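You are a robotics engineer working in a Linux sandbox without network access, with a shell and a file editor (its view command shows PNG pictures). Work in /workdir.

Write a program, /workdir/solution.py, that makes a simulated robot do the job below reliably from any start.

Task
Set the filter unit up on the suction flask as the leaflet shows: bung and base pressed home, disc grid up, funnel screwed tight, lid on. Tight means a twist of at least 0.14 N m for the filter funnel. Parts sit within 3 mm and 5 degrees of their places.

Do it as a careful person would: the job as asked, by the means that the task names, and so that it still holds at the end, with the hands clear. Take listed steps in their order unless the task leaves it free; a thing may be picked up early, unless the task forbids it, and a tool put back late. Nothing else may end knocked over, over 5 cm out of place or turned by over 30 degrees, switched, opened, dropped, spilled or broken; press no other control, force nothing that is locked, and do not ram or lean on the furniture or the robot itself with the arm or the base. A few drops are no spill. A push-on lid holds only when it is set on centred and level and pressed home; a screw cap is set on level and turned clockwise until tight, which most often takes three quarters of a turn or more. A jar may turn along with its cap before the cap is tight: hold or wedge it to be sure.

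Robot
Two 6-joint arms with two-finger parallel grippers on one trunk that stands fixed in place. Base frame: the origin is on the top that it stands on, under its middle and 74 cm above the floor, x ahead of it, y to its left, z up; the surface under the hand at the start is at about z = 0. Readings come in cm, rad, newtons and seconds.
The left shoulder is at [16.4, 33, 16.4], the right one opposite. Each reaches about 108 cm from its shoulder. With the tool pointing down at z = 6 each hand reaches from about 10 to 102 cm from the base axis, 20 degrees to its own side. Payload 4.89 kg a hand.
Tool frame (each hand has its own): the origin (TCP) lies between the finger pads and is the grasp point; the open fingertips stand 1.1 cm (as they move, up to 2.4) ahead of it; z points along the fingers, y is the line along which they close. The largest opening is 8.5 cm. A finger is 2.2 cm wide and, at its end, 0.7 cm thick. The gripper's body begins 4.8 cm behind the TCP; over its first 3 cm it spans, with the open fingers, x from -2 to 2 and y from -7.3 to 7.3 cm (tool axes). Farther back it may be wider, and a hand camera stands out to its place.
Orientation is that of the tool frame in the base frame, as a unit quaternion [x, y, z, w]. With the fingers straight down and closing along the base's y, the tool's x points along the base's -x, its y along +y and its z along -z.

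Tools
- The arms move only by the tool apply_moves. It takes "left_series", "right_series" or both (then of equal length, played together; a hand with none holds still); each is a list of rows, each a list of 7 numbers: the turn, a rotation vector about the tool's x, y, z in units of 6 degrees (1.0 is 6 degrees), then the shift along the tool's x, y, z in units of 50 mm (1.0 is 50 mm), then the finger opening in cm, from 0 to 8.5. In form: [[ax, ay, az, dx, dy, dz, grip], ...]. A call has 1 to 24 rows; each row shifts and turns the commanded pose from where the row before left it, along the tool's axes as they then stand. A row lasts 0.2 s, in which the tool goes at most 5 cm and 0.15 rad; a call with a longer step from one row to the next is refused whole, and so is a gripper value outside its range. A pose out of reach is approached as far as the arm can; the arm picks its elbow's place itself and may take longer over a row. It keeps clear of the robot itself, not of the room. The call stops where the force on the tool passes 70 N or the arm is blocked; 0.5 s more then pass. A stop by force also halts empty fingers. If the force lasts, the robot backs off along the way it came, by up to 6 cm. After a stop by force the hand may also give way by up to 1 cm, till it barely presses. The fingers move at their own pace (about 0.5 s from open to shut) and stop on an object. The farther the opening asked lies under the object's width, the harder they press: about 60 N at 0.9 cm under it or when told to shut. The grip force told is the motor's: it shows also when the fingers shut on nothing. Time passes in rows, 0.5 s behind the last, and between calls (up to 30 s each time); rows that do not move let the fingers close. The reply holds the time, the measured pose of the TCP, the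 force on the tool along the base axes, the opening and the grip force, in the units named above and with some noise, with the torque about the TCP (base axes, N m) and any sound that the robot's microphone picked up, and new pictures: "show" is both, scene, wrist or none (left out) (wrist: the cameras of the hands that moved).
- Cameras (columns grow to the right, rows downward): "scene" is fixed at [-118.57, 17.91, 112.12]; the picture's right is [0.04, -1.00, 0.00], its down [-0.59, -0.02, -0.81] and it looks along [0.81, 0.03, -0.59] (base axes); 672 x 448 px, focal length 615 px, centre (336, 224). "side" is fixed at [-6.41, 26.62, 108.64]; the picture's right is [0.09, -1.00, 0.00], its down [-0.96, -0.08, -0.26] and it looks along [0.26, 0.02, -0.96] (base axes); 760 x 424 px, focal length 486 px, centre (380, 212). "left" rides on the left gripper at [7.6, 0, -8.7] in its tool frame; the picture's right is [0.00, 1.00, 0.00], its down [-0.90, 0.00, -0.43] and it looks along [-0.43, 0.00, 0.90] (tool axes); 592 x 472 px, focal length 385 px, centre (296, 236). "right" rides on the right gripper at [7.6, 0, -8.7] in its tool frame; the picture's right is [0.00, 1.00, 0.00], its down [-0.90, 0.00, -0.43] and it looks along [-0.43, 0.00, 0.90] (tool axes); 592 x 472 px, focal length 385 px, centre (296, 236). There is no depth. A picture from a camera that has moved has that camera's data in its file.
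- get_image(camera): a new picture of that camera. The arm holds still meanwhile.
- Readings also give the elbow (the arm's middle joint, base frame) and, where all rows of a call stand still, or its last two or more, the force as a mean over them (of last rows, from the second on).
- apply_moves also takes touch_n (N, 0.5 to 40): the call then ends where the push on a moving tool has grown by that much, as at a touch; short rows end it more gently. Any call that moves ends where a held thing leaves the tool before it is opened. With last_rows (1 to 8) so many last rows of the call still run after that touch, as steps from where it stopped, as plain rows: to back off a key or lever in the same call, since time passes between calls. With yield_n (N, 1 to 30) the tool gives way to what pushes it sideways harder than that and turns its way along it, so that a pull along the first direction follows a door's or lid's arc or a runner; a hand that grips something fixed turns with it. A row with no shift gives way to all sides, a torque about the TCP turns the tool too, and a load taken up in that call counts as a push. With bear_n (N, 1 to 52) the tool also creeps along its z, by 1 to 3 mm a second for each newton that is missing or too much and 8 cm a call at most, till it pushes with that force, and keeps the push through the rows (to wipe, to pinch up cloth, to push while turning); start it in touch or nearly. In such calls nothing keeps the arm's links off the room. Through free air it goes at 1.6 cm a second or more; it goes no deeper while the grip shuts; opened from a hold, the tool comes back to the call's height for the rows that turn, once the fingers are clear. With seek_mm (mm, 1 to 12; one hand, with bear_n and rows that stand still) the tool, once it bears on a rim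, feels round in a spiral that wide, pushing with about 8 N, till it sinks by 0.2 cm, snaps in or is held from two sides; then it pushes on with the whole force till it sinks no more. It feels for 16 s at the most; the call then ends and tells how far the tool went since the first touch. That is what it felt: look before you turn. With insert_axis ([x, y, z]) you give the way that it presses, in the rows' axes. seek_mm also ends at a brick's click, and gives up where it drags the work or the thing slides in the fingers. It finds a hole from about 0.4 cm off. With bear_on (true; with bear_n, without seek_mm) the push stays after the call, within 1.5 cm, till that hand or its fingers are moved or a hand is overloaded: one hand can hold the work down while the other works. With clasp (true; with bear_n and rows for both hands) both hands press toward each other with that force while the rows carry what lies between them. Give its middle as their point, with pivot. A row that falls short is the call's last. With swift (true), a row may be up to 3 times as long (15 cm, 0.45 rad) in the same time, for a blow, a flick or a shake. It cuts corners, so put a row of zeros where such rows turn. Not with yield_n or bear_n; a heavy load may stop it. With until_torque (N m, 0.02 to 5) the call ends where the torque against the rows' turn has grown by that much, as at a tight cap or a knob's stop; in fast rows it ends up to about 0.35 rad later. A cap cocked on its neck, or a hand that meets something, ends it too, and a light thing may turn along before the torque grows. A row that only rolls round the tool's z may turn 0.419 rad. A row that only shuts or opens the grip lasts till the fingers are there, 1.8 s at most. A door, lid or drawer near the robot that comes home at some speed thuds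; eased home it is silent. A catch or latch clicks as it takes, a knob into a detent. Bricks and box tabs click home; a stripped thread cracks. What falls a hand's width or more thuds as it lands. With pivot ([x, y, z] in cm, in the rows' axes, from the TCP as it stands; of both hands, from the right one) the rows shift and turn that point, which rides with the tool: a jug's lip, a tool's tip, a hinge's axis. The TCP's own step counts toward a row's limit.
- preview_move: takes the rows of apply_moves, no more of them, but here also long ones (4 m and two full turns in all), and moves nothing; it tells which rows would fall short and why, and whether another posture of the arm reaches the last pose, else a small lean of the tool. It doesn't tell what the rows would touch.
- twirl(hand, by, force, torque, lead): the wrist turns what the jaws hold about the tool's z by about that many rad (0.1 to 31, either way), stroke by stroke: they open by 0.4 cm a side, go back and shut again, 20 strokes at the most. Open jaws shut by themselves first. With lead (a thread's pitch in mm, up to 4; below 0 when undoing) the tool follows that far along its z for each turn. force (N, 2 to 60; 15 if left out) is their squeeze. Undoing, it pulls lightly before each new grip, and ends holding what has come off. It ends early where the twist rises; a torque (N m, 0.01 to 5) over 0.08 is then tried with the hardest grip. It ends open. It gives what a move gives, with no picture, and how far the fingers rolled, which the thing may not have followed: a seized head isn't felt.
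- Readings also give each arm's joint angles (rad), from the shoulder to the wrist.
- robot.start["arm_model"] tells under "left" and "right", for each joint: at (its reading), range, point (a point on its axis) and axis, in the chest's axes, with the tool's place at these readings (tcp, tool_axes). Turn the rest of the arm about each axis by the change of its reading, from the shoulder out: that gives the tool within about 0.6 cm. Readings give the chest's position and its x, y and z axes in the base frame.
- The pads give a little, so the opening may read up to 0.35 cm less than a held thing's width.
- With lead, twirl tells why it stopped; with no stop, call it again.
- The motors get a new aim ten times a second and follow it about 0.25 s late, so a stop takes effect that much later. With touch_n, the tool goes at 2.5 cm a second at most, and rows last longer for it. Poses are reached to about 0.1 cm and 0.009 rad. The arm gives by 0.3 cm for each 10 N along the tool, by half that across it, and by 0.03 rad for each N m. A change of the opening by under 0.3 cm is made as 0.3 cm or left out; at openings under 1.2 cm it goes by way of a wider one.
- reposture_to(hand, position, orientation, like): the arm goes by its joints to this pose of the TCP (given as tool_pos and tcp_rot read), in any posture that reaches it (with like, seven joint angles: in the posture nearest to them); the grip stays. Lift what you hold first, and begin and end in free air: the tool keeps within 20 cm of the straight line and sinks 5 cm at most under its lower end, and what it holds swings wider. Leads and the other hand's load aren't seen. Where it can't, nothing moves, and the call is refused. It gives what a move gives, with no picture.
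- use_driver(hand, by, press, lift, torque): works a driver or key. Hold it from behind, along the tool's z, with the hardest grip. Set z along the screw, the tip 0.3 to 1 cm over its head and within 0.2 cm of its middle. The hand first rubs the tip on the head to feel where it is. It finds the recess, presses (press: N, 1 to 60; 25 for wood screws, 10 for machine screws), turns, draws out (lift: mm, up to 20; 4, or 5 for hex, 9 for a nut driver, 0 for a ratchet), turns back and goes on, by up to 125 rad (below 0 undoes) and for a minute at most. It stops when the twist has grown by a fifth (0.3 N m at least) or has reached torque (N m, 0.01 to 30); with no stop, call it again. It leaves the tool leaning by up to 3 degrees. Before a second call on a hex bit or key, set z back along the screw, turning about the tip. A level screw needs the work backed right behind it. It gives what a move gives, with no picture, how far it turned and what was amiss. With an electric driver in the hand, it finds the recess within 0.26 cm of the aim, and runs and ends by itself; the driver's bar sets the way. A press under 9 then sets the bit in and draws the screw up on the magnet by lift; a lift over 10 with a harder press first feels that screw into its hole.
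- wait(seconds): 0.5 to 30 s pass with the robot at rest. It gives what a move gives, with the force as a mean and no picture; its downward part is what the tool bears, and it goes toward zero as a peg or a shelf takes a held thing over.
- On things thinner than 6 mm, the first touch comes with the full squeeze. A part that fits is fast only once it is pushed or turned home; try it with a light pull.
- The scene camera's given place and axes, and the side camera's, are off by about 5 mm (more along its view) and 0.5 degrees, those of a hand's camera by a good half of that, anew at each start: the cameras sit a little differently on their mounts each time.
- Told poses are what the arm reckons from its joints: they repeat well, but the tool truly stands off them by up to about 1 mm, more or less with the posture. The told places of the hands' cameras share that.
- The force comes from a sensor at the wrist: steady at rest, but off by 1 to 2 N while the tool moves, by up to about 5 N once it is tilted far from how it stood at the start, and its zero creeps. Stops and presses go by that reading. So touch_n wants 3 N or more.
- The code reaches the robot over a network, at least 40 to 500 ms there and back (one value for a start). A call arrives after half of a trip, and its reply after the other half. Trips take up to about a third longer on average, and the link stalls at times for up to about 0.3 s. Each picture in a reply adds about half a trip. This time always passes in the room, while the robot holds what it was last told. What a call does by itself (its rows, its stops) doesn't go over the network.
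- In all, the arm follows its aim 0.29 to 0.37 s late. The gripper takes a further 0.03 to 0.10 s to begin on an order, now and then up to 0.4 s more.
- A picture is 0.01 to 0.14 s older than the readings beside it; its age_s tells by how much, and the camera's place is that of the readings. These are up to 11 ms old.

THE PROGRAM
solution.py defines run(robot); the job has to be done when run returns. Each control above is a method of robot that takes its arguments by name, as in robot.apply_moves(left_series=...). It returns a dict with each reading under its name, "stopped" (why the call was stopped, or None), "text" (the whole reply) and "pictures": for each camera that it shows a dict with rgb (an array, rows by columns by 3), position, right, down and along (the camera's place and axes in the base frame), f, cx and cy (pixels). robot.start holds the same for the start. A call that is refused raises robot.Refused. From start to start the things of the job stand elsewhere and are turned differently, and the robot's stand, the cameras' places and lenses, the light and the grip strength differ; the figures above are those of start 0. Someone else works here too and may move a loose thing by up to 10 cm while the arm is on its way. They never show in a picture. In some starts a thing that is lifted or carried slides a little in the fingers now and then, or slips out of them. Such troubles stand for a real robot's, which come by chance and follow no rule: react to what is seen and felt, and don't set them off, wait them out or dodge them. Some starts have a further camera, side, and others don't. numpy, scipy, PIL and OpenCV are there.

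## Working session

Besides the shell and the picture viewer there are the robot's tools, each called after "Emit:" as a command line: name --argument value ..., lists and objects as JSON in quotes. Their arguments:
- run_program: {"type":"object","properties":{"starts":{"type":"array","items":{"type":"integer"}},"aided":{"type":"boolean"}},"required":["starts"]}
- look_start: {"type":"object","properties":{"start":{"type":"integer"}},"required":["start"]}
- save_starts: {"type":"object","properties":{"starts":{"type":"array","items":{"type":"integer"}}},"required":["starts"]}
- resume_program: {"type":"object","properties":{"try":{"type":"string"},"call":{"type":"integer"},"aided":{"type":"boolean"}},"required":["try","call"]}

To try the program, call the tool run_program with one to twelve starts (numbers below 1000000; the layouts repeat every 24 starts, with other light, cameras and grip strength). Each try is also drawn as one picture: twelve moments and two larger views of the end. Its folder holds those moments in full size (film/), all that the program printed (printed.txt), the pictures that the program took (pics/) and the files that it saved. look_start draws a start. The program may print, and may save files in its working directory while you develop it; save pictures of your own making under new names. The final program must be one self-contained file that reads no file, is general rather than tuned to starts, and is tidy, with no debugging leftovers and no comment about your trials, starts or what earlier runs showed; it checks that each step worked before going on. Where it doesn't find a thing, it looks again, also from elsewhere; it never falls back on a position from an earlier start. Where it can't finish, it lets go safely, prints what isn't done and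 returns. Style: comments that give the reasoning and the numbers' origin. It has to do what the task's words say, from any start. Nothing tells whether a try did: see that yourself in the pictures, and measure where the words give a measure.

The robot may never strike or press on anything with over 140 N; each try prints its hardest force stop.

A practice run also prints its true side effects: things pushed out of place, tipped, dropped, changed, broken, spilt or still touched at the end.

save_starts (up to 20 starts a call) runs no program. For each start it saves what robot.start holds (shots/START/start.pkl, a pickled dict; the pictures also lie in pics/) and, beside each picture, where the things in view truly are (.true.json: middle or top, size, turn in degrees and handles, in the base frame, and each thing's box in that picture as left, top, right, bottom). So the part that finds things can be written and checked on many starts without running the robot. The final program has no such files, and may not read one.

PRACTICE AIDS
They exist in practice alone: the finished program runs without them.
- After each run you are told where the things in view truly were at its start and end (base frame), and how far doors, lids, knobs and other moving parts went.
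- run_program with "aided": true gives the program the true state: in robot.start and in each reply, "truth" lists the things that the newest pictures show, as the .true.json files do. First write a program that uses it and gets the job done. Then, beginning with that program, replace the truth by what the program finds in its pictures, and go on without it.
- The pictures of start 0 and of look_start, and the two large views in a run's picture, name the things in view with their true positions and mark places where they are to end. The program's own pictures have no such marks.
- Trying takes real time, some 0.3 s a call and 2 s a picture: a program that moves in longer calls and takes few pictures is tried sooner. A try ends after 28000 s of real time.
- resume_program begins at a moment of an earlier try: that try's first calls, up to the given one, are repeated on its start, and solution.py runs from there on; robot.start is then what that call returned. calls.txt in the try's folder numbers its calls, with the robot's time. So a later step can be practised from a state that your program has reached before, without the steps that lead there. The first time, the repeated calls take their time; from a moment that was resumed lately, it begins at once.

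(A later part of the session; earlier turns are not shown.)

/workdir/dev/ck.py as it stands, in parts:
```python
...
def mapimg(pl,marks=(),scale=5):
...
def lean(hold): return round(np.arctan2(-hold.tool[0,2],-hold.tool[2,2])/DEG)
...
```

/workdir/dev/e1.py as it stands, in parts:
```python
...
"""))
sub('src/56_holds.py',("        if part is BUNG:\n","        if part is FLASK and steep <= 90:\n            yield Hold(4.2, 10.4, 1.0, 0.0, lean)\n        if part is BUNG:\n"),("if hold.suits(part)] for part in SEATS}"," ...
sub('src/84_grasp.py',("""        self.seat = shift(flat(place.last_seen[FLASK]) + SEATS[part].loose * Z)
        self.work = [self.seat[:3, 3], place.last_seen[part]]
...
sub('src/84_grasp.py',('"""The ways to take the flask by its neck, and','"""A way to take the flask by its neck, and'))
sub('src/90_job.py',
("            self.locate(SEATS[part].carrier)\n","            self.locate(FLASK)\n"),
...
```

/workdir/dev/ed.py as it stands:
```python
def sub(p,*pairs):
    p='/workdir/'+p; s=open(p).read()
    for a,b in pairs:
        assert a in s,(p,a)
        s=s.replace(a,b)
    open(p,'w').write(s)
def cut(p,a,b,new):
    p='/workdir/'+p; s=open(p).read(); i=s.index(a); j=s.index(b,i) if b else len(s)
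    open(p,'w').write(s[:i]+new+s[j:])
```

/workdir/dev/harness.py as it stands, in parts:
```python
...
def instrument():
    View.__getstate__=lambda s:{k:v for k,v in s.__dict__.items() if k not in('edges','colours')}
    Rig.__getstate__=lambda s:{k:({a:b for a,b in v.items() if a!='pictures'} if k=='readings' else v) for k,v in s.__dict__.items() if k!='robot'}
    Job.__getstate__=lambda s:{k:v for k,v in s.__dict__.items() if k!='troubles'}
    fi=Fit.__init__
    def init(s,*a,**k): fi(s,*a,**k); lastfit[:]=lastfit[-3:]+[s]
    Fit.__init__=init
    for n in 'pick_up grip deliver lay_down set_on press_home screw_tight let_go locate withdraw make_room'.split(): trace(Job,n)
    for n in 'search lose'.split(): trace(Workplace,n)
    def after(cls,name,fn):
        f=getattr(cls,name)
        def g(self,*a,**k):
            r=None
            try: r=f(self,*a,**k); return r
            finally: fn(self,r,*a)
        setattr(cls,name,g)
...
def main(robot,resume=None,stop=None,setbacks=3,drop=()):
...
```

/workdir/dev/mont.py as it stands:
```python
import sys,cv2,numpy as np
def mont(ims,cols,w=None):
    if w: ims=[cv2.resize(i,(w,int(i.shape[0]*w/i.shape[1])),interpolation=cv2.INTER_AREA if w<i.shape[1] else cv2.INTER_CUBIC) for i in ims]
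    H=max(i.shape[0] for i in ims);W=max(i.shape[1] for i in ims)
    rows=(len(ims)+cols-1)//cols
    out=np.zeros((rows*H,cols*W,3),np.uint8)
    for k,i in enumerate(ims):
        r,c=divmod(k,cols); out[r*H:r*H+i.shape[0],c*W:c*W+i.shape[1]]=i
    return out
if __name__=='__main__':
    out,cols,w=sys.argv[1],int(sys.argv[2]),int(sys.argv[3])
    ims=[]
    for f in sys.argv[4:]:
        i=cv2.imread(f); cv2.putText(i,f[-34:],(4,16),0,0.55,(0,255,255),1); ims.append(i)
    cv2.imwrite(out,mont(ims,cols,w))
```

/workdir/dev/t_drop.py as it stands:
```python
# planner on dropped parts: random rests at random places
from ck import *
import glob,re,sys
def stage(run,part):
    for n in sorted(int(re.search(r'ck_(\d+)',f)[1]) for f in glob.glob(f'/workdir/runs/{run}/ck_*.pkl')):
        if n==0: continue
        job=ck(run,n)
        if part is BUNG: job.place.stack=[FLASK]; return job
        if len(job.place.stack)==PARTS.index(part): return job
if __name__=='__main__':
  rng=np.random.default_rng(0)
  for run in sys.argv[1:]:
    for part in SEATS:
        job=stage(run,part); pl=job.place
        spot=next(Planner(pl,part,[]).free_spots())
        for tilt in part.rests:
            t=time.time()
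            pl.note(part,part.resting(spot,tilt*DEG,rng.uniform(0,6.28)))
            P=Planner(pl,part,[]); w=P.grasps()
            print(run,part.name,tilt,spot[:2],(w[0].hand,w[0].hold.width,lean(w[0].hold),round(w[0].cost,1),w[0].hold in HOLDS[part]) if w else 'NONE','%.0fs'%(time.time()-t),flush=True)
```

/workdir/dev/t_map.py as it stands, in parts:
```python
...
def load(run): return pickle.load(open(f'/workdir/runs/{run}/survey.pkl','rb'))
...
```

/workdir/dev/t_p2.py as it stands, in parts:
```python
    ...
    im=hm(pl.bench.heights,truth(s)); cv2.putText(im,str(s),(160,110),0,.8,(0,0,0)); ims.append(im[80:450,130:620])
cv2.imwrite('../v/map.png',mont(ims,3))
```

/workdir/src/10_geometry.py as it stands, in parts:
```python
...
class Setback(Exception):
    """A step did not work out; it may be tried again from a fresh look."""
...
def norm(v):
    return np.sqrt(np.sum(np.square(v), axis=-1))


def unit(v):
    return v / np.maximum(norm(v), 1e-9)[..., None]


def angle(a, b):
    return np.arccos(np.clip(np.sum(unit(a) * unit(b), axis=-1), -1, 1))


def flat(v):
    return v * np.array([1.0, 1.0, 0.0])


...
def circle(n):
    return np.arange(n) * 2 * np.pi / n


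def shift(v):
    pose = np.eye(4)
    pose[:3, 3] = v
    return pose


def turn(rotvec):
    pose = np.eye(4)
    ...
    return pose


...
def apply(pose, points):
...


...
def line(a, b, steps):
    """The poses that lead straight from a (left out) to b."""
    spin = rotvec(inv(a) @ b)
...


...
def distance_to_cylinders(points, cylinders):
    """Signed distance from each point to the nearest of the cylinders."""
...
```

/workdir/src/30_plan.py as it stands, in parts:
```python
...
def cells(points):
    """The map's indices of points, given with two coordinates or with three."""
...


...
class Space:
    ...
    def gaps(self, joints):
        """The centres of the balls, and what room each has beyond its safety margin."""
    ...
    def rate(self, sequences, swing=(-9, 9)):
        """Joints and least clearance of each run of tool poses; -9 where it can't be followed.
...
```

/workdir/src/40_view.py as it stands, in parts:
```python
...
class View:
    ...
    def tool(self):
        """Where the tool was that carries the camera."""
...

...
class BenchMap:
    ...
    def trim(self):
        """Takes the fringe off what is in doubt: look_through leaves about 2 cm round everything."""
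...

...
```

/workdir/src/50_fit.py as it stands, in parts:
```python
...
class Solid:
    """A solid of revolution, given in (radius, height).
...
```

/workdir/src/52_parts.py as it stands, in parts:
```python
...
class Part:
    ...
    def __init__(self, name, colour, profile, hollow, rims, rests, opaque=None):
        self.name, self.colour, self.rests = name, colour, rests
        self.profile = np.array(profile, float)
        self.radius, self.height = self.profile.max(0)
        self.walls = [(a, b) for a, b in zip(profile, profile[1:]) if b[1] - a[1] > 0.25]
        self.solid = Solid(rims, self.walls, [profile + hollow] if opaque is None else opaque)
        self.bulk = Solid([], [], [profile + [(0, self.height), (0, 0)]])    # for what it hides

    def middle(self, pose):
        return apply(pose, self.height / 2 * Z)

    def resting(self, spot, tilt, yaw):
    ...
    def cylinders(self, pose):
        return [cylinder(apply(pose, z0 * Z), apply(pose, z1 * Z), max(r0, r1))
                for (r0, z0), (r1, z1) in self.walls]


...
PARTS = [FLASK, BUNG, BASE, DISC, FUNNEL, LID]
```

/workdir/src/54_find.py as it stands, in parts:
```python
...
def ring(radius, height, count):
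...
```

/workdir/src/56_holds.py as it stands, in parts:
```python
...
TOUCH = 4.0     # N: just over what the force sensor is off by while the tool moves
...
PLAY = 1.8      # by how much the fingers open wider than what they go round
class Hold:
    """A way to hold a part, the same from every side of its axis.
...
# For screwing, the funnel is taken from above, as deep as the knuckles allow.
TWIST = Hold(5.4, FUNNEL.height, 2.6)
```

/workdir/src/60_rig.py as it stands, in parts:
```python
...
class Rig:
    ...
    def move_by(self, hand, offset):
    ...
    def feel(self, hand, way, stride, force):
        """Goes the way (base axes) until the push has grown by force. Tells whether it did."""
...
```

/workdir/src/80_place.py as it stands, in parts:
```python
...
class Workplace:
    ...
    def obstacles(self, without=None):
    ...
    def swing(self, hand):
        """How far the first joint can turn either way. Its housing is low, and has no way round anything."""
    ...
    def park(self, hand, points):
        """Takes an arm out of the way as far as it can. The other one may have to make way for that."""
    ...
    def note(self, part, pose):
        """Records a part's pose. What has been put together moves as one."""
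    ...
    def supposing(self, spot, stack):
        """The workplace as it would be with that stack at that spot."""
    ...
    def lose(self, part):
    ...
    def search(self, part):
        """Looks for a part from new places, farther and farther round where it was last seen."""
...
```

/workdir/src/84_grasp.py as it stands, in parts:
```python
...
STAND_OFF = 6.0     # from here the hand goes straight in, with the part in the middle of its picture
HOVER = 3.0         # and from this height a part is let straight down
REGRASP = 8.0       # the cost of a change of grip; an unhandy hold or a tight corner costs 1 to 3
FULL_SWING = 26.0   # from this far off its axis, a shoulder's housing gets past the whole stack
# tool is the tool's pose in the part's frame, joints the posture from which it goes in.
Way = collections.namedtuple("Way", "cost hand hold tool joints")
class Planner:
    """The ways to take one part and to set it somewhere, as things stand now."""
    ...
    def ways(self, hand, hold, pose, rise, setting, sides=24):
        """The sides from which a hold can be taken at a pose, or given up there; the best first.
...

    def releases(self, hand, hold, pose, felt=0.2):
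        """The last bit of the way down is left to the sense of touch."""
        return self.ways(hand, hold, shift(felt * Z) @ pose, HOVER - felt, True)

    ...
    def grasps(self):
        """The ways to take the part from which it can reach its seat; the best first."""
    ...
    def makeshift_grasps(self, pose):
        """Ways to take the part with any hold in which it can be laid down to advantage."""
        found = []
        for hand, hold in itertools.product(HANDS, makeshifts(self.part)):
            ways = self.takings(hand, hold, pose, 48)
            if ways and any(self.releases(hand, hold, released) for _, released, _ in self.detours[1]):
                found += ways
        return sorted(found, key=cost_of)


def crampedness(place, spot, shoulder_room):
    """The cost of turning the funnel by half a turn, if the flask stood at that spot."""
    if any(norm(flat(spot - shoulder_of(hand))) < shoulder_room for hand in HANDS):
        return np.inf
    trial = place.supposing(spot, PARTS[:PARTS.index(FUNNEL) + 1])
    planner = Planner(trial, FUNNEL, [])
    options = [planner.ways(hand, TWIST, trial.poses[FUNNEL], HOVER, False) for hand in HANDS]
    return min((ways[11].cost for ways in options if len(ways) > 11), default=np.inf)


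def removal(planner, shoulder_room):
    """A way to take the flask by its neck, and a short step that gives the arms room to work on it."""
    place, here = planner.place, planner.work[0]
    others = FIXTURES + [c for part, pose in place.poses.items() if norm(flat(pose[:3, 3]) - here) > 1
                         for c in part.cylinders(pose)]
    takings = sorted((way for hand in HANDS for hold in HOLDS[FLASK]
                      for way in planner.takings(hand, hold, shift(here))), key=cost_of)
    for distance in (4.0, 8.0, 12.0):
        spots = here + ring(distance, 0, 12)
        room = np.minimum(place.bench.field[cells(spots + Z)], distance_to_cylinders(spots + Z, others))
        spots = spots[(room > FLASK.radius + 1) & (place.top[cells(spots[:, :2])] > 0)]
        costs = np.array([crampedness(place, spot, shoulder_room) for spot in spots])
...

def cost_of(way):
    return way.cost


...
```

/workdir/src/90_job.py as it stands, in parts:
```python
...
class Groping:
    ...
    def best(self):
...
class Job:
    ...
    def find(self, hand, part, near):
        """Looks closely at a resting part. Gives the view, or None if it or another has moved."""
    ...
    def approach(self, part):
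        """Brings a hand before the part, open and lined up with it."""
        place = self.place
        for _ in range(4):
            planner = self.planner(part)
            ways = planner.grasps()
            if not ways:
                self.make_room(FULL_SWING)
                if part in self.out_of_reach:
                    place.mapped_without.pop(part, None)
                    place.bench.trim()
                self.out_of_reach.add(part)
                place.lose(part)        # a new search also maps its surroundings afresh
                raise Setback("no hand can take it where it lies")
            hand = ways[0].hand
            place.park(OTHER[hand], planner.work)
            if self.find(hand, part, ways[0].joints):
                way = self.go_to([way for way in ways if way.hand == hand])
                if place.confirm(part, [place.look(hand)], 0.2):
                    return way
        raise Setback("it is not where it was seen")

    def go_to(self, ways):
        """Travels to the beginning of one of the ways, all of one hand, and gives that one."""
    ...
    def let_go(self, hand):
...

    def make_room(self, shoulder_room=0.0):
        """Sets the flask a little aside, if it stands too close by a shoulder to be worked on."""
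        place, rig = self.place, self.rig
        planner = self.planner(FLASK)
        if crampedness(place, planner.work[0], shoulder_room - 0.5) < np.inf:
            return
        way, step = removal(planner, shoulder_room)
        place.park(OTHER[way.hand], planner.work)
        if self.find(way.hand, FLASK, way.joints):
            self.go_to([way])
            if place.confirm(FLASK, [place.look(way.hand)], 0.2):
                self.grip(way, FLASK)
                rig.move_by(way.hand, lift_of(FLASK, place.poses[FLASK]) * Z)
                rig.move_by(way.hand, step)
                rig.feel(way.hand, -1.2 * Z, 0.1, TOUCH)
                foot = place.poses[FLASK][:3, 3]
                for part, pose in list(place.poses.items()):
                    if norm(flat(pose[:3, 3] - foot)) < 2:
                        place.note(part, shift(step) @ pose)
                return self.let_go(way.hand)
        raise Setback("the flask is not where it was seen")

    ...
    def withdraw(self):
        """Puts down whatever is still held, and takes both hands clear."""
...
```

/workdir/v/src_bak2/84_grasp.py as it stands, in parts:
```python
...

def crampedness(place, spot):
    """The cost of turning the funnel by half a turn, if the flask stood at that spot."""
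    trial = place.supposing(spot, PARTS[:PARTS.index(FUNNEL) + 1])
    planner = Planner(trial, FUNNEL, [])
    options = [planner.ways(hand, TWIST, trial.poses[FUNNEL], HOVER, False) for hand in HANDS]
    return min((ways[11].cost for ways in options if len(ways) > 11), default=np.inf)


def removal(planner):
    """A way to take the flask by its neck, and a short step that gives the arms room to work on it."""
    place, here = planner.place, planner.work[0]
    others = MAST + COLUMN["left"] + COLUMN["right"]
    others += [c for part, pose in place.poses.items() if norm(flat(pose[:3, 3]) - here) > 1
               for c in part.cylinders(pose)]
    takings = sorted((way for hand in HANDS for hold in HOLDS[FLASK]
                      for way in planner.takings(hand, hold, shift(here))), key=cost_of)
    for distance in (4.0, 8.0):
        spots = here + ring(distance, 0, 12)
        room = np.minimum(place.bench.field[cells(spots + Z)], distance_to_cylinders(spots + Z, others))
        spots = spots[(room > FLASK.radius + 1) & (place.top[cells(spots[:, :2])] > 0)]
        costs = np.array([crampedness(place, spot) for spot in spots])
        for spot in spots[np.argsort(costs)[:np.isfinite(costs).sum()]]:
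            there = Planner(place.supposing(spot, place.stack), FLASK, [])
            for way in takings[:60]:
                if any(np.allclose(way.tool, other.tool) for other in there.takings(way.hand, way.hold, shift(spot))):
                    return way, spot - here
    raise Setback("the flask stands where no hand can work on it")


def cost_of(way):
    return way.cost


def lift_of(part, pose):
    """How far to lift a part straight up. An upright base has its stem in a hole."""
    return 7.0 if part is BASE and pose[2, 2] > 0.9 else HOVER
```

```bash
cd /workdir; cp -r src v/src_bak5; python3 - <<'E'
import sys; sys.path.insert(0,'dev')
from ed import *
sub('src/56_holds.py',('''TWIST = Hold(5.4, FUNNEL.height, 2.6)''','''TWIST = Hold(5.4, FUNNEL.height, 2.6)
# For pushing, the tips skim the bench a little apart, so that a round thing stays before them.
RAKES = [Hold(1.5 - PLAY, 0.35, 0.0, 1.1, lean * DEG) for lean in (0, -25, 25, -50, 50)]'''))
sub('src/84_grasp.py',('''FULL_SWING = 26.0 ''','''SHOVE = 10.0        # a push this far along the flask's foot leaves room for a finger beside any part
FULL_SWING = 26.0 '''),
('''                found += ways
        return sorted(found, key=cost_of)
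''','''                found += ways
        return sorted(found, key=cost_of)

    def shoves(self):
        """Ways to push the part to where it has more room, with the push's beginning and its direction."""
        place, part, pose = self.place, self.part, self.place.poses[self.part]
        middle = flat(part.middle(pose))
        outline = apply(pose, np.vstack([ring(radius, height, 12) for radius, height in part.profile])) - middle
        for direction in map(heading, circle(16)):
            track = middle + np.outer(np.arange(SHOVE), direction) + Z
            room = np.minimum(place.bench.field[cells(track)],
                              distance_to_cylinders(track, place.obstacles(part) + FIXTURES))
            if room.min() < min(room[0] - 0.4, 5) or room[-1] < 5 or not place.top[cells(track[-1, :2])]:
                continue
            start = middle + (np.min(outline @ direction) - 2.5) * direction
            for hand, rake in itertools.product(HANDS, RAKES):
                space = self.space(hand, rake.width, pose, 0.0)
                for way in self.ways(hand, rake, shift(start), 0.0, False, 16):
                    end = shift(start + SHOVE * direction) @ way.tool
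                    run = [*line(shift(start) @ way.tool, end, 4), end @ shift(-STAND_OFF * Z)]
                    # The fingers are not to lean over the part, and best push with their narrow sides.
                    if way.tool[:3, 2] @ direction > -0.05 and space.rate([run], self.swing[hand])[1][0] > 0:
                        cost = way.cost + 2 * abs(way.tool[:3, 1] @ direction) - min(room[-1], 10) / 2
                        yield way._replace(cost=cost), start, direction
'''))
sub('src/90_job.py',('''                    place.mapped_without.pop(part, None)
                    place.bench.trim()
''','''                    place.mapped_without.pop(part, None)
                    place.bench.trim()
                    self.shove(part)
'''),
('''    def make_room(self, shoulder_room=0.0):''','''    def shove(self, part):
        """Pushes a part that no hand can take out of its corner, if there is a way to."""
        place, rig, planner = self.place, self.rig, self.planner(part)
        for way, start, direction in sorted(planner.shoves(), key=lambda shove: shove[0].cost)[:1]:
            place.park(OTHER[way.hand], planner.work)
            if self.find(way.hand, part, way.joints):
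                self.go_to([way])
                self.engaged[way.hand] = way.hold
                self.failures.append(shift(start) @ way.tool)
                if not rig.feel(way.hand, start + way.tool[:3, 3] - rig.pose(way.hand)[:3, 3], 0.3, TOUCH):
                    rig.feel(way.hand, SHOVE * direction, 0.3, TOUCH)
                    rig.move_by(way.hand, -direction)
                    place.note(part, shift(SHOVE * direction) @ place.poses[part])
                self.let_go(way.hand)

    def make_room(self, shoulder_room=0.0):'''))
E
cat src/70_survey.py | sed -n 1,75p; cat > dev/t1.py <<'E'
from t_drop import *
for s in (1,2):
  for run,name,P,why_,ok in pickle.load(open(f'/workdir/v/mc{s}.pkl','rb')):
    if ok: continue
    part={p.name:p for p in PARTS}[name]; job=stage(run,part); pl=job.place; pl.note(part,P); t=time.time()
    S=sorted(Planner(pl,part,[]).shoves(),key=lambda s:s[0].cost); r=''
    if S:
        w,st,d=S[0]; pl.note(part,shift(8.5*d)@P); g=Planner(pl,part,[]).grasps(); r=(w.hand,lean(w.hold),round(w.cost,1),d[:2].round(1),round(abs(w.tool[:3,1]@d),1),bool(g))
    print(run,name,int(angle(P[:3,2],Z)/DEG),P[:2,3].round(),why_,len(S),r,'%.0fs'%(time.time()-t),flush=True)
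E
cd dev; python3 t1.py
```

```text
# ---------------------------------------------------------------------------
# Looking the bench over.
# ---------------------------------------------------------------------------

LOOKOUT = 72.0      # height of the wrist while surveying: the fingers stay 20 cm above a leaflet
NOD = 0.13          # the upper arm moves the hand by 6 cm with this turn


def covered(view, points):
    """Which points a view shows well inside its picture, and near enough to make things out."""
    return view.shows(points, 25) & (norm(points - view.eye) < 85)


def pan_toward(hand, point):
    """About the first joint's angle that brings the hand over a point."""
    offset = point * MIRROR[hand][:3] - SHOULDER
    return np.arctan2(offset[1], offset[0]) - 0.3


def lookout(pan, lift, roll=0.0, height=LOOKOUT):
    """The posture with the upper arm as given, the wrist raised, and the hand hanging down."""
    pitch = np.arccos(min((height - SHOULDER[2] - UPPER_ARM * np.cos(lift)) / FOREARM, 0.9))
    pitch = max(pitch, np.arcsin(np.clip((2 - UPPER_ARM * np.sin(lift)) / FOREARM, 0, 1)))
    elbow = max(pitch - lift, 0.5)
    return np.array([pan, lift, elbow, lift + elbow, np.pi / 2, roll])


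def leeway(space, now, room):
    """Postures with the hand high up, all over the range in which the upper arm is free to move."""
    pans = now[0] + 0.1 * np.arange(min(int((-2.5 - now[0]) / 0.1), 0), max((2.5 - now[0]) / 0.1, 1))
    lifts = now[1] + NOD * np.arange(min(int((-0.8 - now[1]) / NOD), 0), max((0.6 - now[1]) / NOD, 1))
    postures = np.array([[lookout(pan, lift, now[5], LOOKOUT + 17) for lift in lifts] for pan in pans])
    free = space.no_tighter(postures, now, room)
    regions = ndimage.label(free[:, :, :FIRST_OF_FOREARM].all(2))[0]
    return postures[(regions == regions[pans == now[0], lifts == now[1]]) & free.all(2)]


def stations(space, now, toward):
    """Triples of tool poses, 6 cm apart, that need no turn of the first joint between."""
    hand, facing = space.hand, pan_toward(space.hand, toward)
    options = np.vstack([now[:2], leeway(space, now, 0.0)[:, :2]])
    options = options[np.abs(options[:, 0] - facing) <= max(1.0, abs(now[0] - facing))]
    up, out = np.array([[0, 0, -0.17, 0, 0, 0], [0, NOD, -NOD, 0, 0, 0]])
    arms, apart = [], np.full(len(options), 9.0)
    # Each is the one that is farthest from those before, so that the range's very corners are used.
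    while len(arms) < 28 and apart.max() > 0:
        upper = options[np.argmax(apart)]
        apart = np.minimum(apart, norm(options - upper))
        # As long as there is doubt all round the upper arm, the elbow has to do it alone.
        step = next((step for step in (out, -out) if norm(options - upper - step[:2]).min() < 0.01), -up)
        arms += [lookout(*upper, height=LOOKOUT + more) + [0 * up, step, up] for more in (0, 14)]
    attitudes = [frame(np.zeros(3), np.sin(lean) * heading(bearing) - np.cos(lean) * Z,
                       heading(bearing + np.pi / 2)) @ inv(CAMERA)
                 for bearing in circle(8) for lean in (0.05, 0.45, 0.8)]
    triples = []
    for arm in arms:
        vectors = links(hand, arm)
        knees = np.array(on_links(WRIST_SIDE, UPPER_ARM, fore=FOREARM)) @ vectors
        for attitude in attitudes:
            z, poses = attitude[:3, 2], np.tile(attitude, (3, 1, 1))
            poses[:, :3, 3] = knees + WRIST_LINK * MIRROR[hand][1] * unit(np.cross(z, vectors[0, 1])) + TOOL_LINK * z
            triples.append(poses)
    return np.array(triples)


class Survey:
    """Takes the hand cameras to wherever they show the most of what is still to be seen."""

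    def __init__(self, rig, bench, space_of):
        self.rig, self.bench, self.space_of = rig, bench, space_of
        self.views, self.times_seen = [], np.zeros(GRID_SIZE[:2])

    def needs(self, wanted):
        """Sample points on ground not seen as often as wanted, and in doubtful space; and weights."""
        ground = np.clip(wanted - self.times_seen, 0, 2)[::4, ::4] * 16
052_start103 lid 142 [ 43. -28.] flask 18 ('left', -50, np.float64(-0.6), array([-0.4,  0.9]), np.float64(1.0), True) 11s
052_start105 lid 180 [ 32. -29.] flask 0  1s
052_start106 bung 180 [ 25. -31.] part 0  0s
052_start106 disc 180 [ 29. -30.] flask 0  0s
052_start107 funnel 91 [ 46. -48.] flask 0  1s
052_start107 lid 142 [ 43. -53.] flask 0  0s
052_start108 bung 64 [ 26. -25.] flask 0  0s
052_start108 disc 180 [ 27. -14.] flask 0  1s
052_start108 lid 180 [ 23. -22.] None 0  1s
052_start108 lid 142 [ 16. -13.] map 0  1s
052_start110 disc 90 [14. 11.] None 0  1s
052_start111 disc 0 [19. 23.] flask 0  1s
052_start111 disc 90 [24. 28.] flask 0  1s
052_start111 lid 142 [23. 16.] flask 17 ('left', -50, np.float64(-0.8), array([-1.,  0.]), np.float64(0.7), True) 12s
052_start112 base 67 [40. 30.] map 0  0s
052_start113 bung 90 [ 12. -27.] None 0  0s
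052_start113 bung 64 [ 14. -22.] map 0  0s
052_start113 bung 64 [ 14. -35.] fix 0  0s
052_start113 disc 0 [ 24. -31.] flask 0  0s
052_start113 lid 142 [32. -5.] map 2 ('right', 0, np.float64(1.8), array([ 0.7, -0.7]), np.float64(0.9), False) 1s
057_start104 bung 180 [ 10. -33.] fix 0  0s
057_start104 disc 180 [  5. -25.] None 3 ('right', 25, np.float64(-0.9), array([-1.,  0.]), np.float64(1.0), True) 8s
057_start104 funnel 0 [ 15. -30.] flask 0  0s
057_start104 lid 180 [ 55. -46.] None 2 ('right', -25, np.float64(1.2), array([-0.9, -0.4]), np.float64(0.9), False) 9s
```

```bash
cd /workdir; cat > dev/t2.py <<'E'
from t_drop import *
ims=[]
for s in (1,2):
  for run,name,P,why_,ok in pickle.load(open(f'/workdir/v/mc{s}.pkl','rb')):
    if ok: continue
    part={p.name:p for p in PARTS}[name]; job=stage(run,part); place=job.place; place.note(part,P); PL=Planner(place,part,[])
    middle = flat(part.middle(P)); outline = apply(P, np.vstack([ring(radius, height, 12) for radius, height in part.profile])) - middle
    o=''; best=(-9,)
    for direction in map(heading, circle(16)):
        track = middle + np.outer(np.arange(SHOVE), direction) + Z
        room = np.minimum(place.bench.field[cells(track)], distance_to_cylinders(track, place.obstacles(part) + FIXTURES))
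        c='r' if room.min() < min(room[0] - 0.4, 5) else 'e' if room[-1]<5 else 't' if not place.top[cells(track[-1,:2])] else '+'
        o+=c
        if c!='r':
            start = middle + (np.min(outline @ direction) - 2.5) * direction
            for h,hold in itertools.product(HANDS,RAKES):
                tools=shift(start)@np.array([turn(s*Z) for s in circle(16)])@hold.tool
                runs=np.stack([tools@shift(-6*Z),tools],1); sp=PL.space(h,hold.width,P,0); J,l=sp.rate(runs,PL.swing[h]); k=np.argmax(l)
                if l[k]>best[0]:
                    c_,g=sp.gaps(J[k]); i,b=np.unravel_index(np.argmin(g),g.shape); best=(round(float(l[k]),2),c,int(b),c_[i,b].round().tolist())
    print(run[-3:],name,why_,o,best)
    im=mapimg(place); c=(middle[:2]-GRID_LOW[:2]-[20,35])*5; c=c.astype(int); im=np.pad(im,((125,125),(125,125),(0,0)))[c[0]:c[0]+250,c[1]:c[1]+250].copy(); cv2.putText(im,run[-3:]+name,(3,14),0,.5,(0,255,255)); ims.append(im)
from mont import mont
cv2.imwrite('../v/map.png',mont(ims,6))
E
cd dev; python3 t2.py
```

```text
103 lid flask +++++++rrrrrrr++ (0.26, '+', 49, [39.0, -27.0, 1.0])
105 lid flask rrrr++++++++++rr (0.26, '+', 49, [33.0, -34.0, 1.0])
106 bung part rrre+eee+rrrrrrr (-1.16, '+', 43, [30.0, -31.0, 10.0])
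106 disc flask rrrrr+eeerrrrrrr (0.03, 'e', 53, [32.0, -37.0, 5.0])
107 funnel flask rre+++++errerrrr (0.26, 'e', 49, [48.0, -46.0, 1.0])
107 lid flask rrr++++errrrrrrr (-1.67, '+', 61, [45.0, -52.0, 6.0])
108 bung flask rrrrrreerrrerre+ (0.26, 'e', 49, [31.0, -28.0, 1.0])
108 disc flask rrrre++e+++rrrrr (-1.25, '+', 55, [31.0, -10.0, 2.0])
108 lid None rrrr++++++++++rr (0.26, '+', 49, [24.0, -16.0, 1.0])
108 lid map e+rrrrrrrre+++rr (0.26, '+', 49, [20.0, -9.0, 1.0])
110 disc None rrrrre+++ee++++r (0.26, '+', 49, [13.0, 14.0, 1.0])
111 disc flask rrr++++++++++rrr (0.26, '+', 49, [18.0, 19.0, 1.0])
111 disc flask eee+++++++rrrrrr (0.11, '+', 74, [33.0, 41.0, 3.0])
111 lid flask +rrrrrr+++++++++ (0.26, '+', 49, [18.0, 18.0, 1.0])
112 base map e+++errrrrrrrrrr (-1.44, 'e', 45, [51.0, 18.0, 7.0])
113 bung None rrrrre+++errrerr (0.24, 'e', 55, [9.0, -24.0, 1.0])
113 bung map rrrrrrrr+++errrr (-0.26, '+', 63, [15.0, -20.0, 4.0])
113 bung fix +rrrreerrrrrre++ (-1.2, 'e', 45, [20.0, -33.0, 7.0])
113 disc flask +++errrrrre+++++ (0.26, '+', 49, [26.0, -28.0, 1.0])
113 lid map rrrrrre++++++++r (0.26, 'e', 49, [35.0, -9.0, 1.0])
104 bung fix rre+++++rrrrrrre (-0.61, 'e', 55, [6.0, -33.0, 2.0])
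104 disc None rrrrrrrr+++rrrrr (0.24, '+', 49, [11.0, -23.0, 1.0])
104 funnel flask rrrr+ee+errrr+rr (0.24, '+', 55, [12.0, -25.0, 1.0])
104 lid None ++++++++++rrr+++ (0.24, '+', 55, [49.0, -44.0, 1.0])
```

View /workdir/v/map.png

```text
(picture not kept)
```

```bash
cd /workdir; python3 - <<'E'
import sys; sys.path.insert(0,'dev')
from ed import *
sub('src/52_parts.py',('''        self.bulk = Solid([], [], [profile + [(0, self.height), (0, 0)]])    # for what it hides
''','''        self.bulk = Solid([], [], [profile + [(0, self.height), (0, 0)]])    # for what it hides
        # For keeping clear of it, a big cone is cut into slices.
        cuts = [np.linspace(a, b, 2 + int(abs(a[0] - b[0]) * (b[1] - a[1]) / 6)) for a, b in self.walls]
        self.slices = [pair for points in cuts for pair in zip(points, points[1:])]
'''),('for (r0, z0), (r1, z1) in self.walls]','for (r0, z0), (r1, z1) in self.slices]'))
sub('src/56_holds.py',('for lean in (0, -25, 25, -50, 50)]','for lean in (0, -12, 12, -28, 28, -50, 50)]'))
sub('src/84_grasp.py',('''SHOVE = 10.0        # a push this far along the flask's foot leaves room for a finger beside any part
''',''))
cut('src/84_grasp.py','    def shoves(self):','def crampedness','''    def pushes(self, start, direction, least, most):
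        """Ways to run the fingertips along the bench, each with how many cm it gets."""
        for hand, rake in itertools.product(HANDS, RAKES):
            # The fingers are not to lean over what they push.
            ways = [way for way in self.ways(hand, rake, shift(start), 0.0, False, 16)
                    if way.tool[:3, 2] @ direction > -0.25]
            for length in range(2, most + 1, 2):
                if ways:
                    ends = shift(start + length * direction) @ [way.tool for way in ways]
                    room = self.space(hand, rake.width, shift(start), 0.0).rate(
                        np.stack([ends, ends @ shift(-STAND_OFF * Z)], 1), self.swing[hand])[1]
                    ways = list(itertools.compress(ways, room > 0))
                    yield from ((way, length) for way in ways if length >= least)

    def shoves(self):
        """Ways to push the part to where it has more room: each with its beginning and its course."""
        place, part, pose = self.place, self.part, self.place.poses[self.part]
        middle = flat(part.middle(pose))
        outline = apply(pose, np.vstack([ring(radius, height, 12) for radius, height in part.profile])) - middle
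        for direction in map(heading, circle(16)):
            track = middle + np.outer(np.arange(10), direction) + Z
            room = np.minimum(place.bench.field[cells(track)],
                              distance_to_cylinders(track, place.obstacles(part) + FIXTURES))
            free = int(np.cumprod((room > min(room[0] - 0.4, 5)) & (place.top[cells(track[:, :2])] > 0)).sum())
            # The middle of the fingertips comes down 2.5 cm behind the part; they meet it after about 1.
            start = middle + (np.min(outline @ direction) - 2.5) * direction
            for way, length in self.pushes(start, direction, 4, free) if free >= 4 else ():
                # Pushing with both fingers' narrow sides keeps a round thing on course.
                cost = way.cost + 2 * abs(way.tool[:3, 1] @ direction) - min(room[length - 1], 10) - length / 5
                yield way._replace(cost=cost), start, length * direction


''')
sub('src/90_job.py',('for way, start, direction in sorted','for way, start, course in sorted'),
('rig.feel(way.hand, SHOVE * direction, 0.3, TOUCH)','rig.feel(way.hand, course, 0.3, TOUCH)'),
('rig.move_by(way.hand, -direction)','rig.move_by(way.hand, -unit(course))'),
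('shift(SHOVE * direction) @ place','shift(course) @ place'))
E
grep -n "def crampedness" -B6 src/84_grasp.py | head -12; cat > dev/t1.py <<'E'
from t_drop import *
for s in sys.argv[1:]:
  for run,name,P,why_,ok in pickle.load(open(f'/workdir/v/mc{s}.pkl','rb')):
    if ok: continue
    part={p.name:p for p in PARTS}[name]; job=stage(run,part); pl=job.place; pl.note(part,P); t=time.time(); r=[]; P0=P
    for k in range(4):
        if Planner(pl,part,[]).grasps(): r.append('OK'); break
        if k==0: pl.bench.trim()
        S=sorted(Planner(pl,part,[]).shoves(),key=lambda s:s[0].cost)
        if not S: r.append('stuck'); break
        w,st,d=S[0]; P=shift(d-unit(d))@P; pl.note(part,P); r.append(f'{w.hand[0]}{lean(w.hold)} {d[:2].round()} y{abs(w.tool[:3,1]@unit(d)):.1f}')
    print(run[-3:],name,int(angle(P[:3,2],Z)/DEG),P0[:2,3].round(),why_,r,'%.0fs'%(time.time()-t),flush=True)
E
cd dev; (OMP_NUM_THREADS=1 python3 t1.py 1 > ../v/o1.txt 2>&1 &); OMP_NUM_THREADS=1 python3 t1.py 2; cat ../v/o1.txt
```

```text
166-            for way, length in self.pushes(start, direction, 4, free) if free >= 4 else ():
167-                # Pushing with both fingers' narrow sides keeps a round thing on course.
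168-                cost = way.cost + 2 * abs(way.tool[:3, 1] @ direction) - min(room[length - 1], 10) - length / 5
169-                yield way._replace(cost=cost), start, length * direction
170-
171-
172:def crampedness(place, spot, shoulder_room):
110 disc 90 [14. 11.] None ['l-50 [-3.  3.] y0.4', 'OK'] 15s
111 disc 0 [19. 23.] flask ['r28 [ 0. 10.] y1.0', 'OK'] 3s
111 disc 90 [24. 28.] flask ['stuck'] 2s
111 lid 142 [23. 16.] flask ['l-50 [-10.   0.] y0.7', 'OK'] 16s
112 base 67 [40. 30.] map ['l-50 [ 2. -4.] y1.0', 'stuck'] 4s
113 bung 90 [ 12. -27.] None ['stuck'] 2s
113 bung 64 [ 14. -22.] map ['stuck'] 1s
113 bung 64 [ 14. -35.] fix ['stuck'] 1s
113 disc 0 [ 24. -31.] flask ['r-50 [-2. -4.] y0.9', 'r-50 [-3. -3.] y0.4', 'stuck'] 4s
113 lid 142 [32. -5.] map ['r0 [-9.  4.] y0.9', 'OK'] 11s
104 bung 180 [ 10. -33.] fix ['stuck'] 1s
104 disc 180 [  5. -25.] None ['r-28 [-10.   0.] y0.9', 'OK'] 22s
104 funnel 0 [ 15. -30.] flask ['stuck'] 2s
104 lid 180 [ 55. -46.] None ['r-28 [9. 4.] y0.9', 'r-28 [ 4. -2.] y0.7', 'stuck'] 22s
103 lid 142 [ 43. -28.] flask ['l-50 [-4.  9.] y1.0', 'OK'] 15s
105 lid 180 [ 32. -29.] flask ['r-50 [-2.  6.] y0.4', 'OK'] 12s
106 bung 180 [ 25. -31.] part ['stuck'] 2s
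106 disc 180 [ 29. -30.] flask ['stuck'] 1s
107 funnel 91 [ 46. -48.] flask ['l-50 [-2. -4.] y0.4', 'l28 [-0. -4.] y0.4', 'stuck'] 6s
107 lid 142 [ 43. -53.] flask ['r-50 [-2. -4.] y0.4', 'l50 [ 2. -4.] y0.0', 'stuck'] 5s
108 bung 64 [ 26. -25.] flask ['r-50 [-3.  3.] y0.0', 'stuck'] 5s
108 disc 180 [ 27. -14.] flask ['r28 [4. 2.] y0.9', 'stuck'] 4s
108 lid 180 [ 23. -22.] None ['r-28 [ 2. -4.] y0.4', 'r-50 [-4.  2.] y0.7', 'stuck'] 18s
108 lid 142 [ 16. -13.] map ['r-12 [-3. -7.] y1.0', 'OK'] 14s
```

```bash
cd /workdir; cat dev/lib.py dev/stub.py; ls runs/052_start111/ck*; cat > solution.py <<'E'
import sys; sys.path.insert(0,'/workdir/dev')
import harness, lib, numpy as np
def run(robot):
    def go(job):
        here=lib.flat(job.place.last_seen[lib.FLASK]); c=lib.crampedness
        lib.crampedness=lambda place,spot,room: c(place,spot,room) if lib.norm(spot-here)>10 else np.inf
        job.make_room(); job.withdraw()
    lib.Job.run=go
    import glob,re
    n=sorted(int(re.search(r'ck_(\d+)',f)[1]) for f in glob.glob('/workdir/runs/052_start111/ck_*'))[1]
    harness.main(robot,resume=('052_start111',n))
E
```

```text
import glob as _g
for _f in sorted(_g.glob('/workdir/src/*.py')):
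    exec(compile(open(_f).read(),_f,'exec'),globals())
import sys; sys.path.insert(0,'/workdir/dev')
import harness
def run(robot): harness.main(robot,setbacks=9)
runs/052_start111/ck_0.pkl
runs/052_start111/ck_118.pkl
runs/052_start111/ck_160.pkl
runs/052_start111/ck_224.pkl
runs/052_start111/ck_278.pkl
```

Emit:
resume_program --try "052_start111" --call 118 --aided true

```text
start 111: the program ran to its end; ended at 286 s after 17 calls; force stops 0; side effects: none; picture: runs/058_start111/film.png
truly, at the start (base frame, cm): suction flask middle [25.6, 22.4, 5.5], turned -163.0 degrees; filter disc middle [27.3, 42.9, 0.5], turned -61.0 degrees; funnel lid middle [26.9, -2.9, 1.3], turned -87.0 degrees; silicone bung middle [26.7, 31.7, 1.4], turned 3.0 degrees; filter base middle [13.9, 18.8, 2.8], turned 60.0 degrees; filter funnel middle [37.8, 35.6, 2.8], turned -57.0 degrees; filter leaflet middle [58.8, 28.2, 13.3], turned -87.0 degrees; green oxygen sensor middle [24.0, -12.6, 4.3], turned -90.0 degrees; scrap tray middle [21.0, 98.0, 1.4], turned -90.0 degrees; blue acidity sensor middle [24.0, -16.2, 4.3], turned -90.0 degrees; yellow turbidity sensor middle [24.0, -19.8, 4.3], turned -90.0 degrees; stem holder middle [25.0, 51.5, 1.8], turned -90.0 degrees; red conductivity sensor middle [24.0, -23.4, 4.3], turned -90.0 degrees; sensor holder middle [24.0, -22.0, 2.5], turned -90.0 degrees; wiper shaft middle [24.0, -27.0, 5.5], turned -90.0 degrees
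truly, at the end (base frame, cm): suction flask middle [37.5, 22.4, 5.5], turned -164.0 degrees; filter disc middle [27.3, 42.9, 0.5], turned -61.0 degrees; funnel lid middle [26.9, -2.9, 1.3], turned -87.0 degrees; silicone bung middle [37.8, 22.4, 11.1], turned 3.0 degrees; filter base middle [13.9, 18.8, 2.8], turned 60.0 degrees; filter funnel middle [37.8, 35.6, 2.8], turned -57.0 degrees
stack 2 calls 135 real 39 cpu 5
```

```bash
cd /workdir; cp dev/stub.py solution.py; sed -i 's/setbacks=9/setbacks=12/' solution.py dev/stub.py; python3 - <<'E'
import sys; sys.path.insert(0,'dev')
from ed import *
sub('src/84_grasp.py',('''FULL_SWING = 26.0   # from this far off its axis, a shoulder's housing gets past the whole stack
''',''))
cut('src/84_grasp.py','def crampedness','def cost_of','''def crampedness(place, spot):
    """The cost of turning the funnel by half a turn, if the flask stood at that spot."""
    trial = place.supposing(spot, PARTS[:PARTS.index(FUNNEL) + 1])
    planner = Planner(trial, FUNNEL, [])
    options = [planner.ways(hand, TWIST, trial.poses[FUNNEL], HOVER, False) for hand in HANDS]
    return min((ways[11].cost for ways in options if len(ways) > 11), default=np.inf)


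def removal(planner, wanted=None):
    """A way to take the flask by its neck, and a short step that gives the arms room; None if there is none.

    They need room to work on it, and to take the wanted part, if there is one.
    """
    place, here = planner.place, planner.work[0]
    others = FIXTURES + [c for part, pose in place.poses.items() if norm(flat(pose[:3, 3]) - here) > 1
                         for c in part.cylinders(pose)]
    takings = sorted((way for hand in HANDS for hold in HOLDS[FLASK]
                      for way in planner.takings(hand, hold, shift(here))), key=cost_of)
    for distance in (4.0, 8.0, 12.0):
        tracks = np.linspace(here + 0 * ring(1, 0, 12), here + ring(distance, 0, 12), 7) + Z
        room = np.minimum(place.bench.field[cells(tracks)], distance_to_cylinders(tracks, others)) - FLASK.radius
        free = (room[-1] > 1) & (room.min(0) > min(room[0, 0] - 0.1, 1))
        spots = flat(tracks[-1])[free & (place.top[cells(tracks[-1, :, :2])] > 0)]
        costs = np.array([crampedness(place, spot) for spot in spots])
        for spot in spots[np.argsort(costs)[:np.isfinite(costs).sum()]]:
            trial, ways = place.supposing(spot, place.stack), takings
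            held_at = functools.cache(Planner(trial, FLASK, []).takings_at)
            for point in map(tuple, (spot, (here + spot) / 2)):
                ways = [way for way in ways
                        if any(np.allclose(way.tool, other.tool) for other in held_at(way.hand, way.hold, point))]
            if ways and (wanted is None or Planner(trial, wanted, planner.failures).grasps()):
                return ways[0], spot - here
    return None


''')
sub('src/84_grasp.py',('''            held_at = functools.cache(Planner(trial, FLASK, []).takings_at)
            for point in map(tuple, (spot, (here + spot) / 2)):
                ways = [way for way in ways
                        if any(np.allclose(way.tool, other.tool) for other in held_at(way.hand, way.hold, point))]
''','''            there = Planner(trial, FLASK, [])
            for point in (spot, (here + spot) / 2):
                ways = there.also_at(ways, shift(point))
'''),
('''    def releases(self, hand''','''    def also_at(self, ways, pose):
        """Those ways of taking the part that would serve at that other pose as well."""
        others = {key: self.takings(*key, pose) for key in {(way.hand, way.hold) for way in ways}}
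        return [way for way in ways if any(np.allclose(way.tool, other.tool) for other in others[way.hand, way.hold])]

    def releases(self, hand'''),
('np.linspace(here + 0 * ring(1, 0, 12), here + ring(distance, 0, 12), 7) + Z','here + np.linspace(0, ring(distance, 0, 12), 7) + Z'))
cut('src/90_job.py','''                self.make_room(FULL_SWING)''','''                raise Setback("no hand can take it where''','''                self.bring_in_reach(part)
''')
cut('src/90_job.py','''    def make_room(self''','''        place.park(OTHER[way.hand], planner.work)
        if self.find(way.hand, FLASK''','''    def bring_in_reach(self, part):
        """For a part that no hand can take: sets the flask aside if that helps, and else pushes the part."""
        place, again = self.place, part in self.out_of_reach
        if again:
            place.mapped_without.pop(part, None)
            place.bench.trim()
        move = removal(self.planner(FLASK), part)
        if move:
            return self.set_aside(*move)
        if again:
            self.shove(part)
        self.out_of_reach.add(part)
        place.lose(part)        # a new search also maps its surroundings afresh, which may be all it takes

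    def make_room(self):
        """Sets the flask a little aside, if it stands too close by a shoulder to be worked on."""
        planner = self.planner(FLASK)
        if crampedness(self.place, planner.work[0]) == np.inf:
            move = removal(planner)
            if not move:
                raise Setback("the flask stands where no hand can work on it")
            self.set_aside(*move)

    def set_aside(self, way, step):
        """Carries the flask, with whatever is on it, just over the bench."""
        place, rig = self.place, self.rig
''')
sub('src/90_job.py',('''        place.park(OTHER[way.hand], planner.work)
        if self.find(way.hand, FLASK''','''        place.park(OTHER[way.hand], [place.last_seen[FLASK]])
        if self.find(way.hand, FLASK'''))
E
grep -n "def bring_in_reach" -A52 src/90_job.py | tail -26; sed -i "s/withdraw make_room'/withdraw set_aside shove'/" dev/harness.py
cat > dev/t1.py <<'E'
from t_drop import *
for s in sys.argv[1:]:
  for run,name,P,why_,ok in pickle.load(open(f'/workdir/v/mc{s}.pkl','rb')):
    if ok: continue
    part={p.name:p for p in PARTS}[name]; job=stage(run,part); pl=job.place; pl.note(part,P); t=time.time(); r=[]; P0=P
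    for k in range(4):
        if Planner(pl,part,[]).grasps(): r.append('OK'); break
        if k==0: pl.bench.trim()
        m=removal(Planner(pl,FLASK,[]),part)
        if m: r.append(f'FLASK {m[0].hand[0]}{lean(m[0].hold)} {m[1][:2].round()}'); break
        S=sorted(Planner(pl,part,[]).shoves(),key=lambda s:s[0].cost)
        if not S: r.append('stuck'); break
        w,st,d=S[0]; P=shift(d-unit(d))@P; pl.note(part,P); r.append(f'{w.hand[0]}{lean(w.hold)} {d[:2].round()} y{abs(w.tool[:3,1]@unit(d)):.1f}')
    print(run[-3:],name,int(angle(P[:3,2],Z)/DEG),P0[:2,3].round(),why_,r,'%.0fs'%(time.time()-t),flush=True)
E
cd dev; (OMP_NUM_THREADS=1 python3 t1.py 1 > ../v/o1.txt 2>&1 &); OMP_NUM_THREADS=1 timeout 570 python3 t1.py 2; cat ../v/o1.txt
```

```text
189-        if self.find(way.hand, FLASK, way.joints):
190-            self.go_to([way])
191-            if place.confirm(FLASK, [place.look(way.hand)], 0.2):
192-                self.grip(way, FLASK)
193-                rig.move_by(way.hand, lift_of(FLASK, place.poses[FLASK]) * Z)
194-                rig.move_by(way.hand, step)
195-                rig.feel(way.hand, -1.2 * Z, 0.1, TOUCH)
196-                foot = place.poses[FLASK][:3, 3]
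197-                for part, pose in list(place.poses.items()):
198-                    if norm(flat(pose[:3, 3] - foot)) < 2:
199-                        place.note(part, shift(step) @ pose)
200-                return self.let_go(way.hand)
201-        raise Setback("the flask is not where it was seen")
202-
203-    def check_hold(self, hand):
204-        """Measures how the part sits in the fingers, and takes that for the hold. Gives the view."""
205-        place, view = self.place, self.rig.look(hand)
206-        part, hold = place.load[hand]
207-        # Flat pads leave it free to slide between them and to swing round the line they close along.
208-        fit = refit(part.solid, view.tool @ inv(hold.tool), view.tool @ shift(hold.contact),
209-                    [0.1, 0.03, 0.1, 0.01, 0.02, 0.01], [0.5, 0.03, 0.5, 0.01, 0.15, 0.01], [view],
210-                    [(other.solid, place.poses[other]) for other in place.stack if other in place.poses])
211-        if not self.grips(hand, hold) or fit.support < 0.25:
212-            raise Setback("it does not sit in the fingers")
213-        hold = copy.copy(hold)
214-        hold.tool = inv(fit.pose) @ view.tool
110 disc 90 [14. 11.] None ['FLASK r-75 [ 3. -2.]'] 20s
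111 disc 0 [19. 23.] flask ['FLASK l-75 [2. 3.]'] 5s
111 disc 90 [24. 28.] flask ['FLASK l-75 [ 2. -3.]'] 18s
111 lid 142 [23. 16.] flask ['FLASK l-75 [2. 3.]'] 19s
112 base 67 [40. 30.] map ['l-50 [ 2. -4.] y1.0', 'stuck'] 132s
113 bung 90 [ 12. -27.] None ['FLASK r0 [8. 0.]'] 20s
113 bung 64 [ 14. -22.] map ['FLASK r0 [4. 0.]'] 10s
113 bung 64 [ 14. -35.] fix ['stuck'] 24s
113 disc 0 [ 24. -31.] flask ['FLASK r-75 [0. 4.]'] 13s
113 lid 142 [32. -5.] map ['r0 [-9.  4.] y0.9', 'OK'] 33s
104 bung 180 [ 10. -33.] fix ['stuck'] 41s
104 disc 180 [  5. -25.] None ['FLASK r60 [  6. -10.]'] 152s
104 funnel 0 [ 15. -30.] flask ['FLASK r-75 [ 2. -3.]'] 5s
104 lid 180 [ 55. -46.] None ['FLASK r60 [4. 0.]'] 35s
103 lid 142 [ 43. -28.] flask ['FLASK l-75 [-3. -2.]'] 31s
105 lid 180 [ 32. -29.] flask ['FLASK r-75 [0. 4.]'] 15s
106 bung 180 [ 25. -31.] part ['FLASK r0 [ 2. -3.]'] 13s
106 disc 180 [ 29. -30.] flask ['FLASK r60 [ 7. -4.]'] 24s
107 funnel 91 [ 46. -48.] flask ['FLASK r-75 [ 2. -3.]'] 16s
107 lid 142 [ 43. -53.] flask ['FLASK r60 [ 0. -4.]'] 18s
108 bung 64 [ 26. -25.] flask ['FLASK r0 [8. 0.]'] 7s
108 disc 180 [ 27. -14.] flask ['FLASK r60 [4. 0.]'] 18s
108 lid 180 [ 23. -22.] None ['FLASK r-75 [ 3. -2.]'] 17s
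108 lid 142 [ 16. -13.] map ['r-12 [-3. -7.] y1.0', 'OK'] 59s
```

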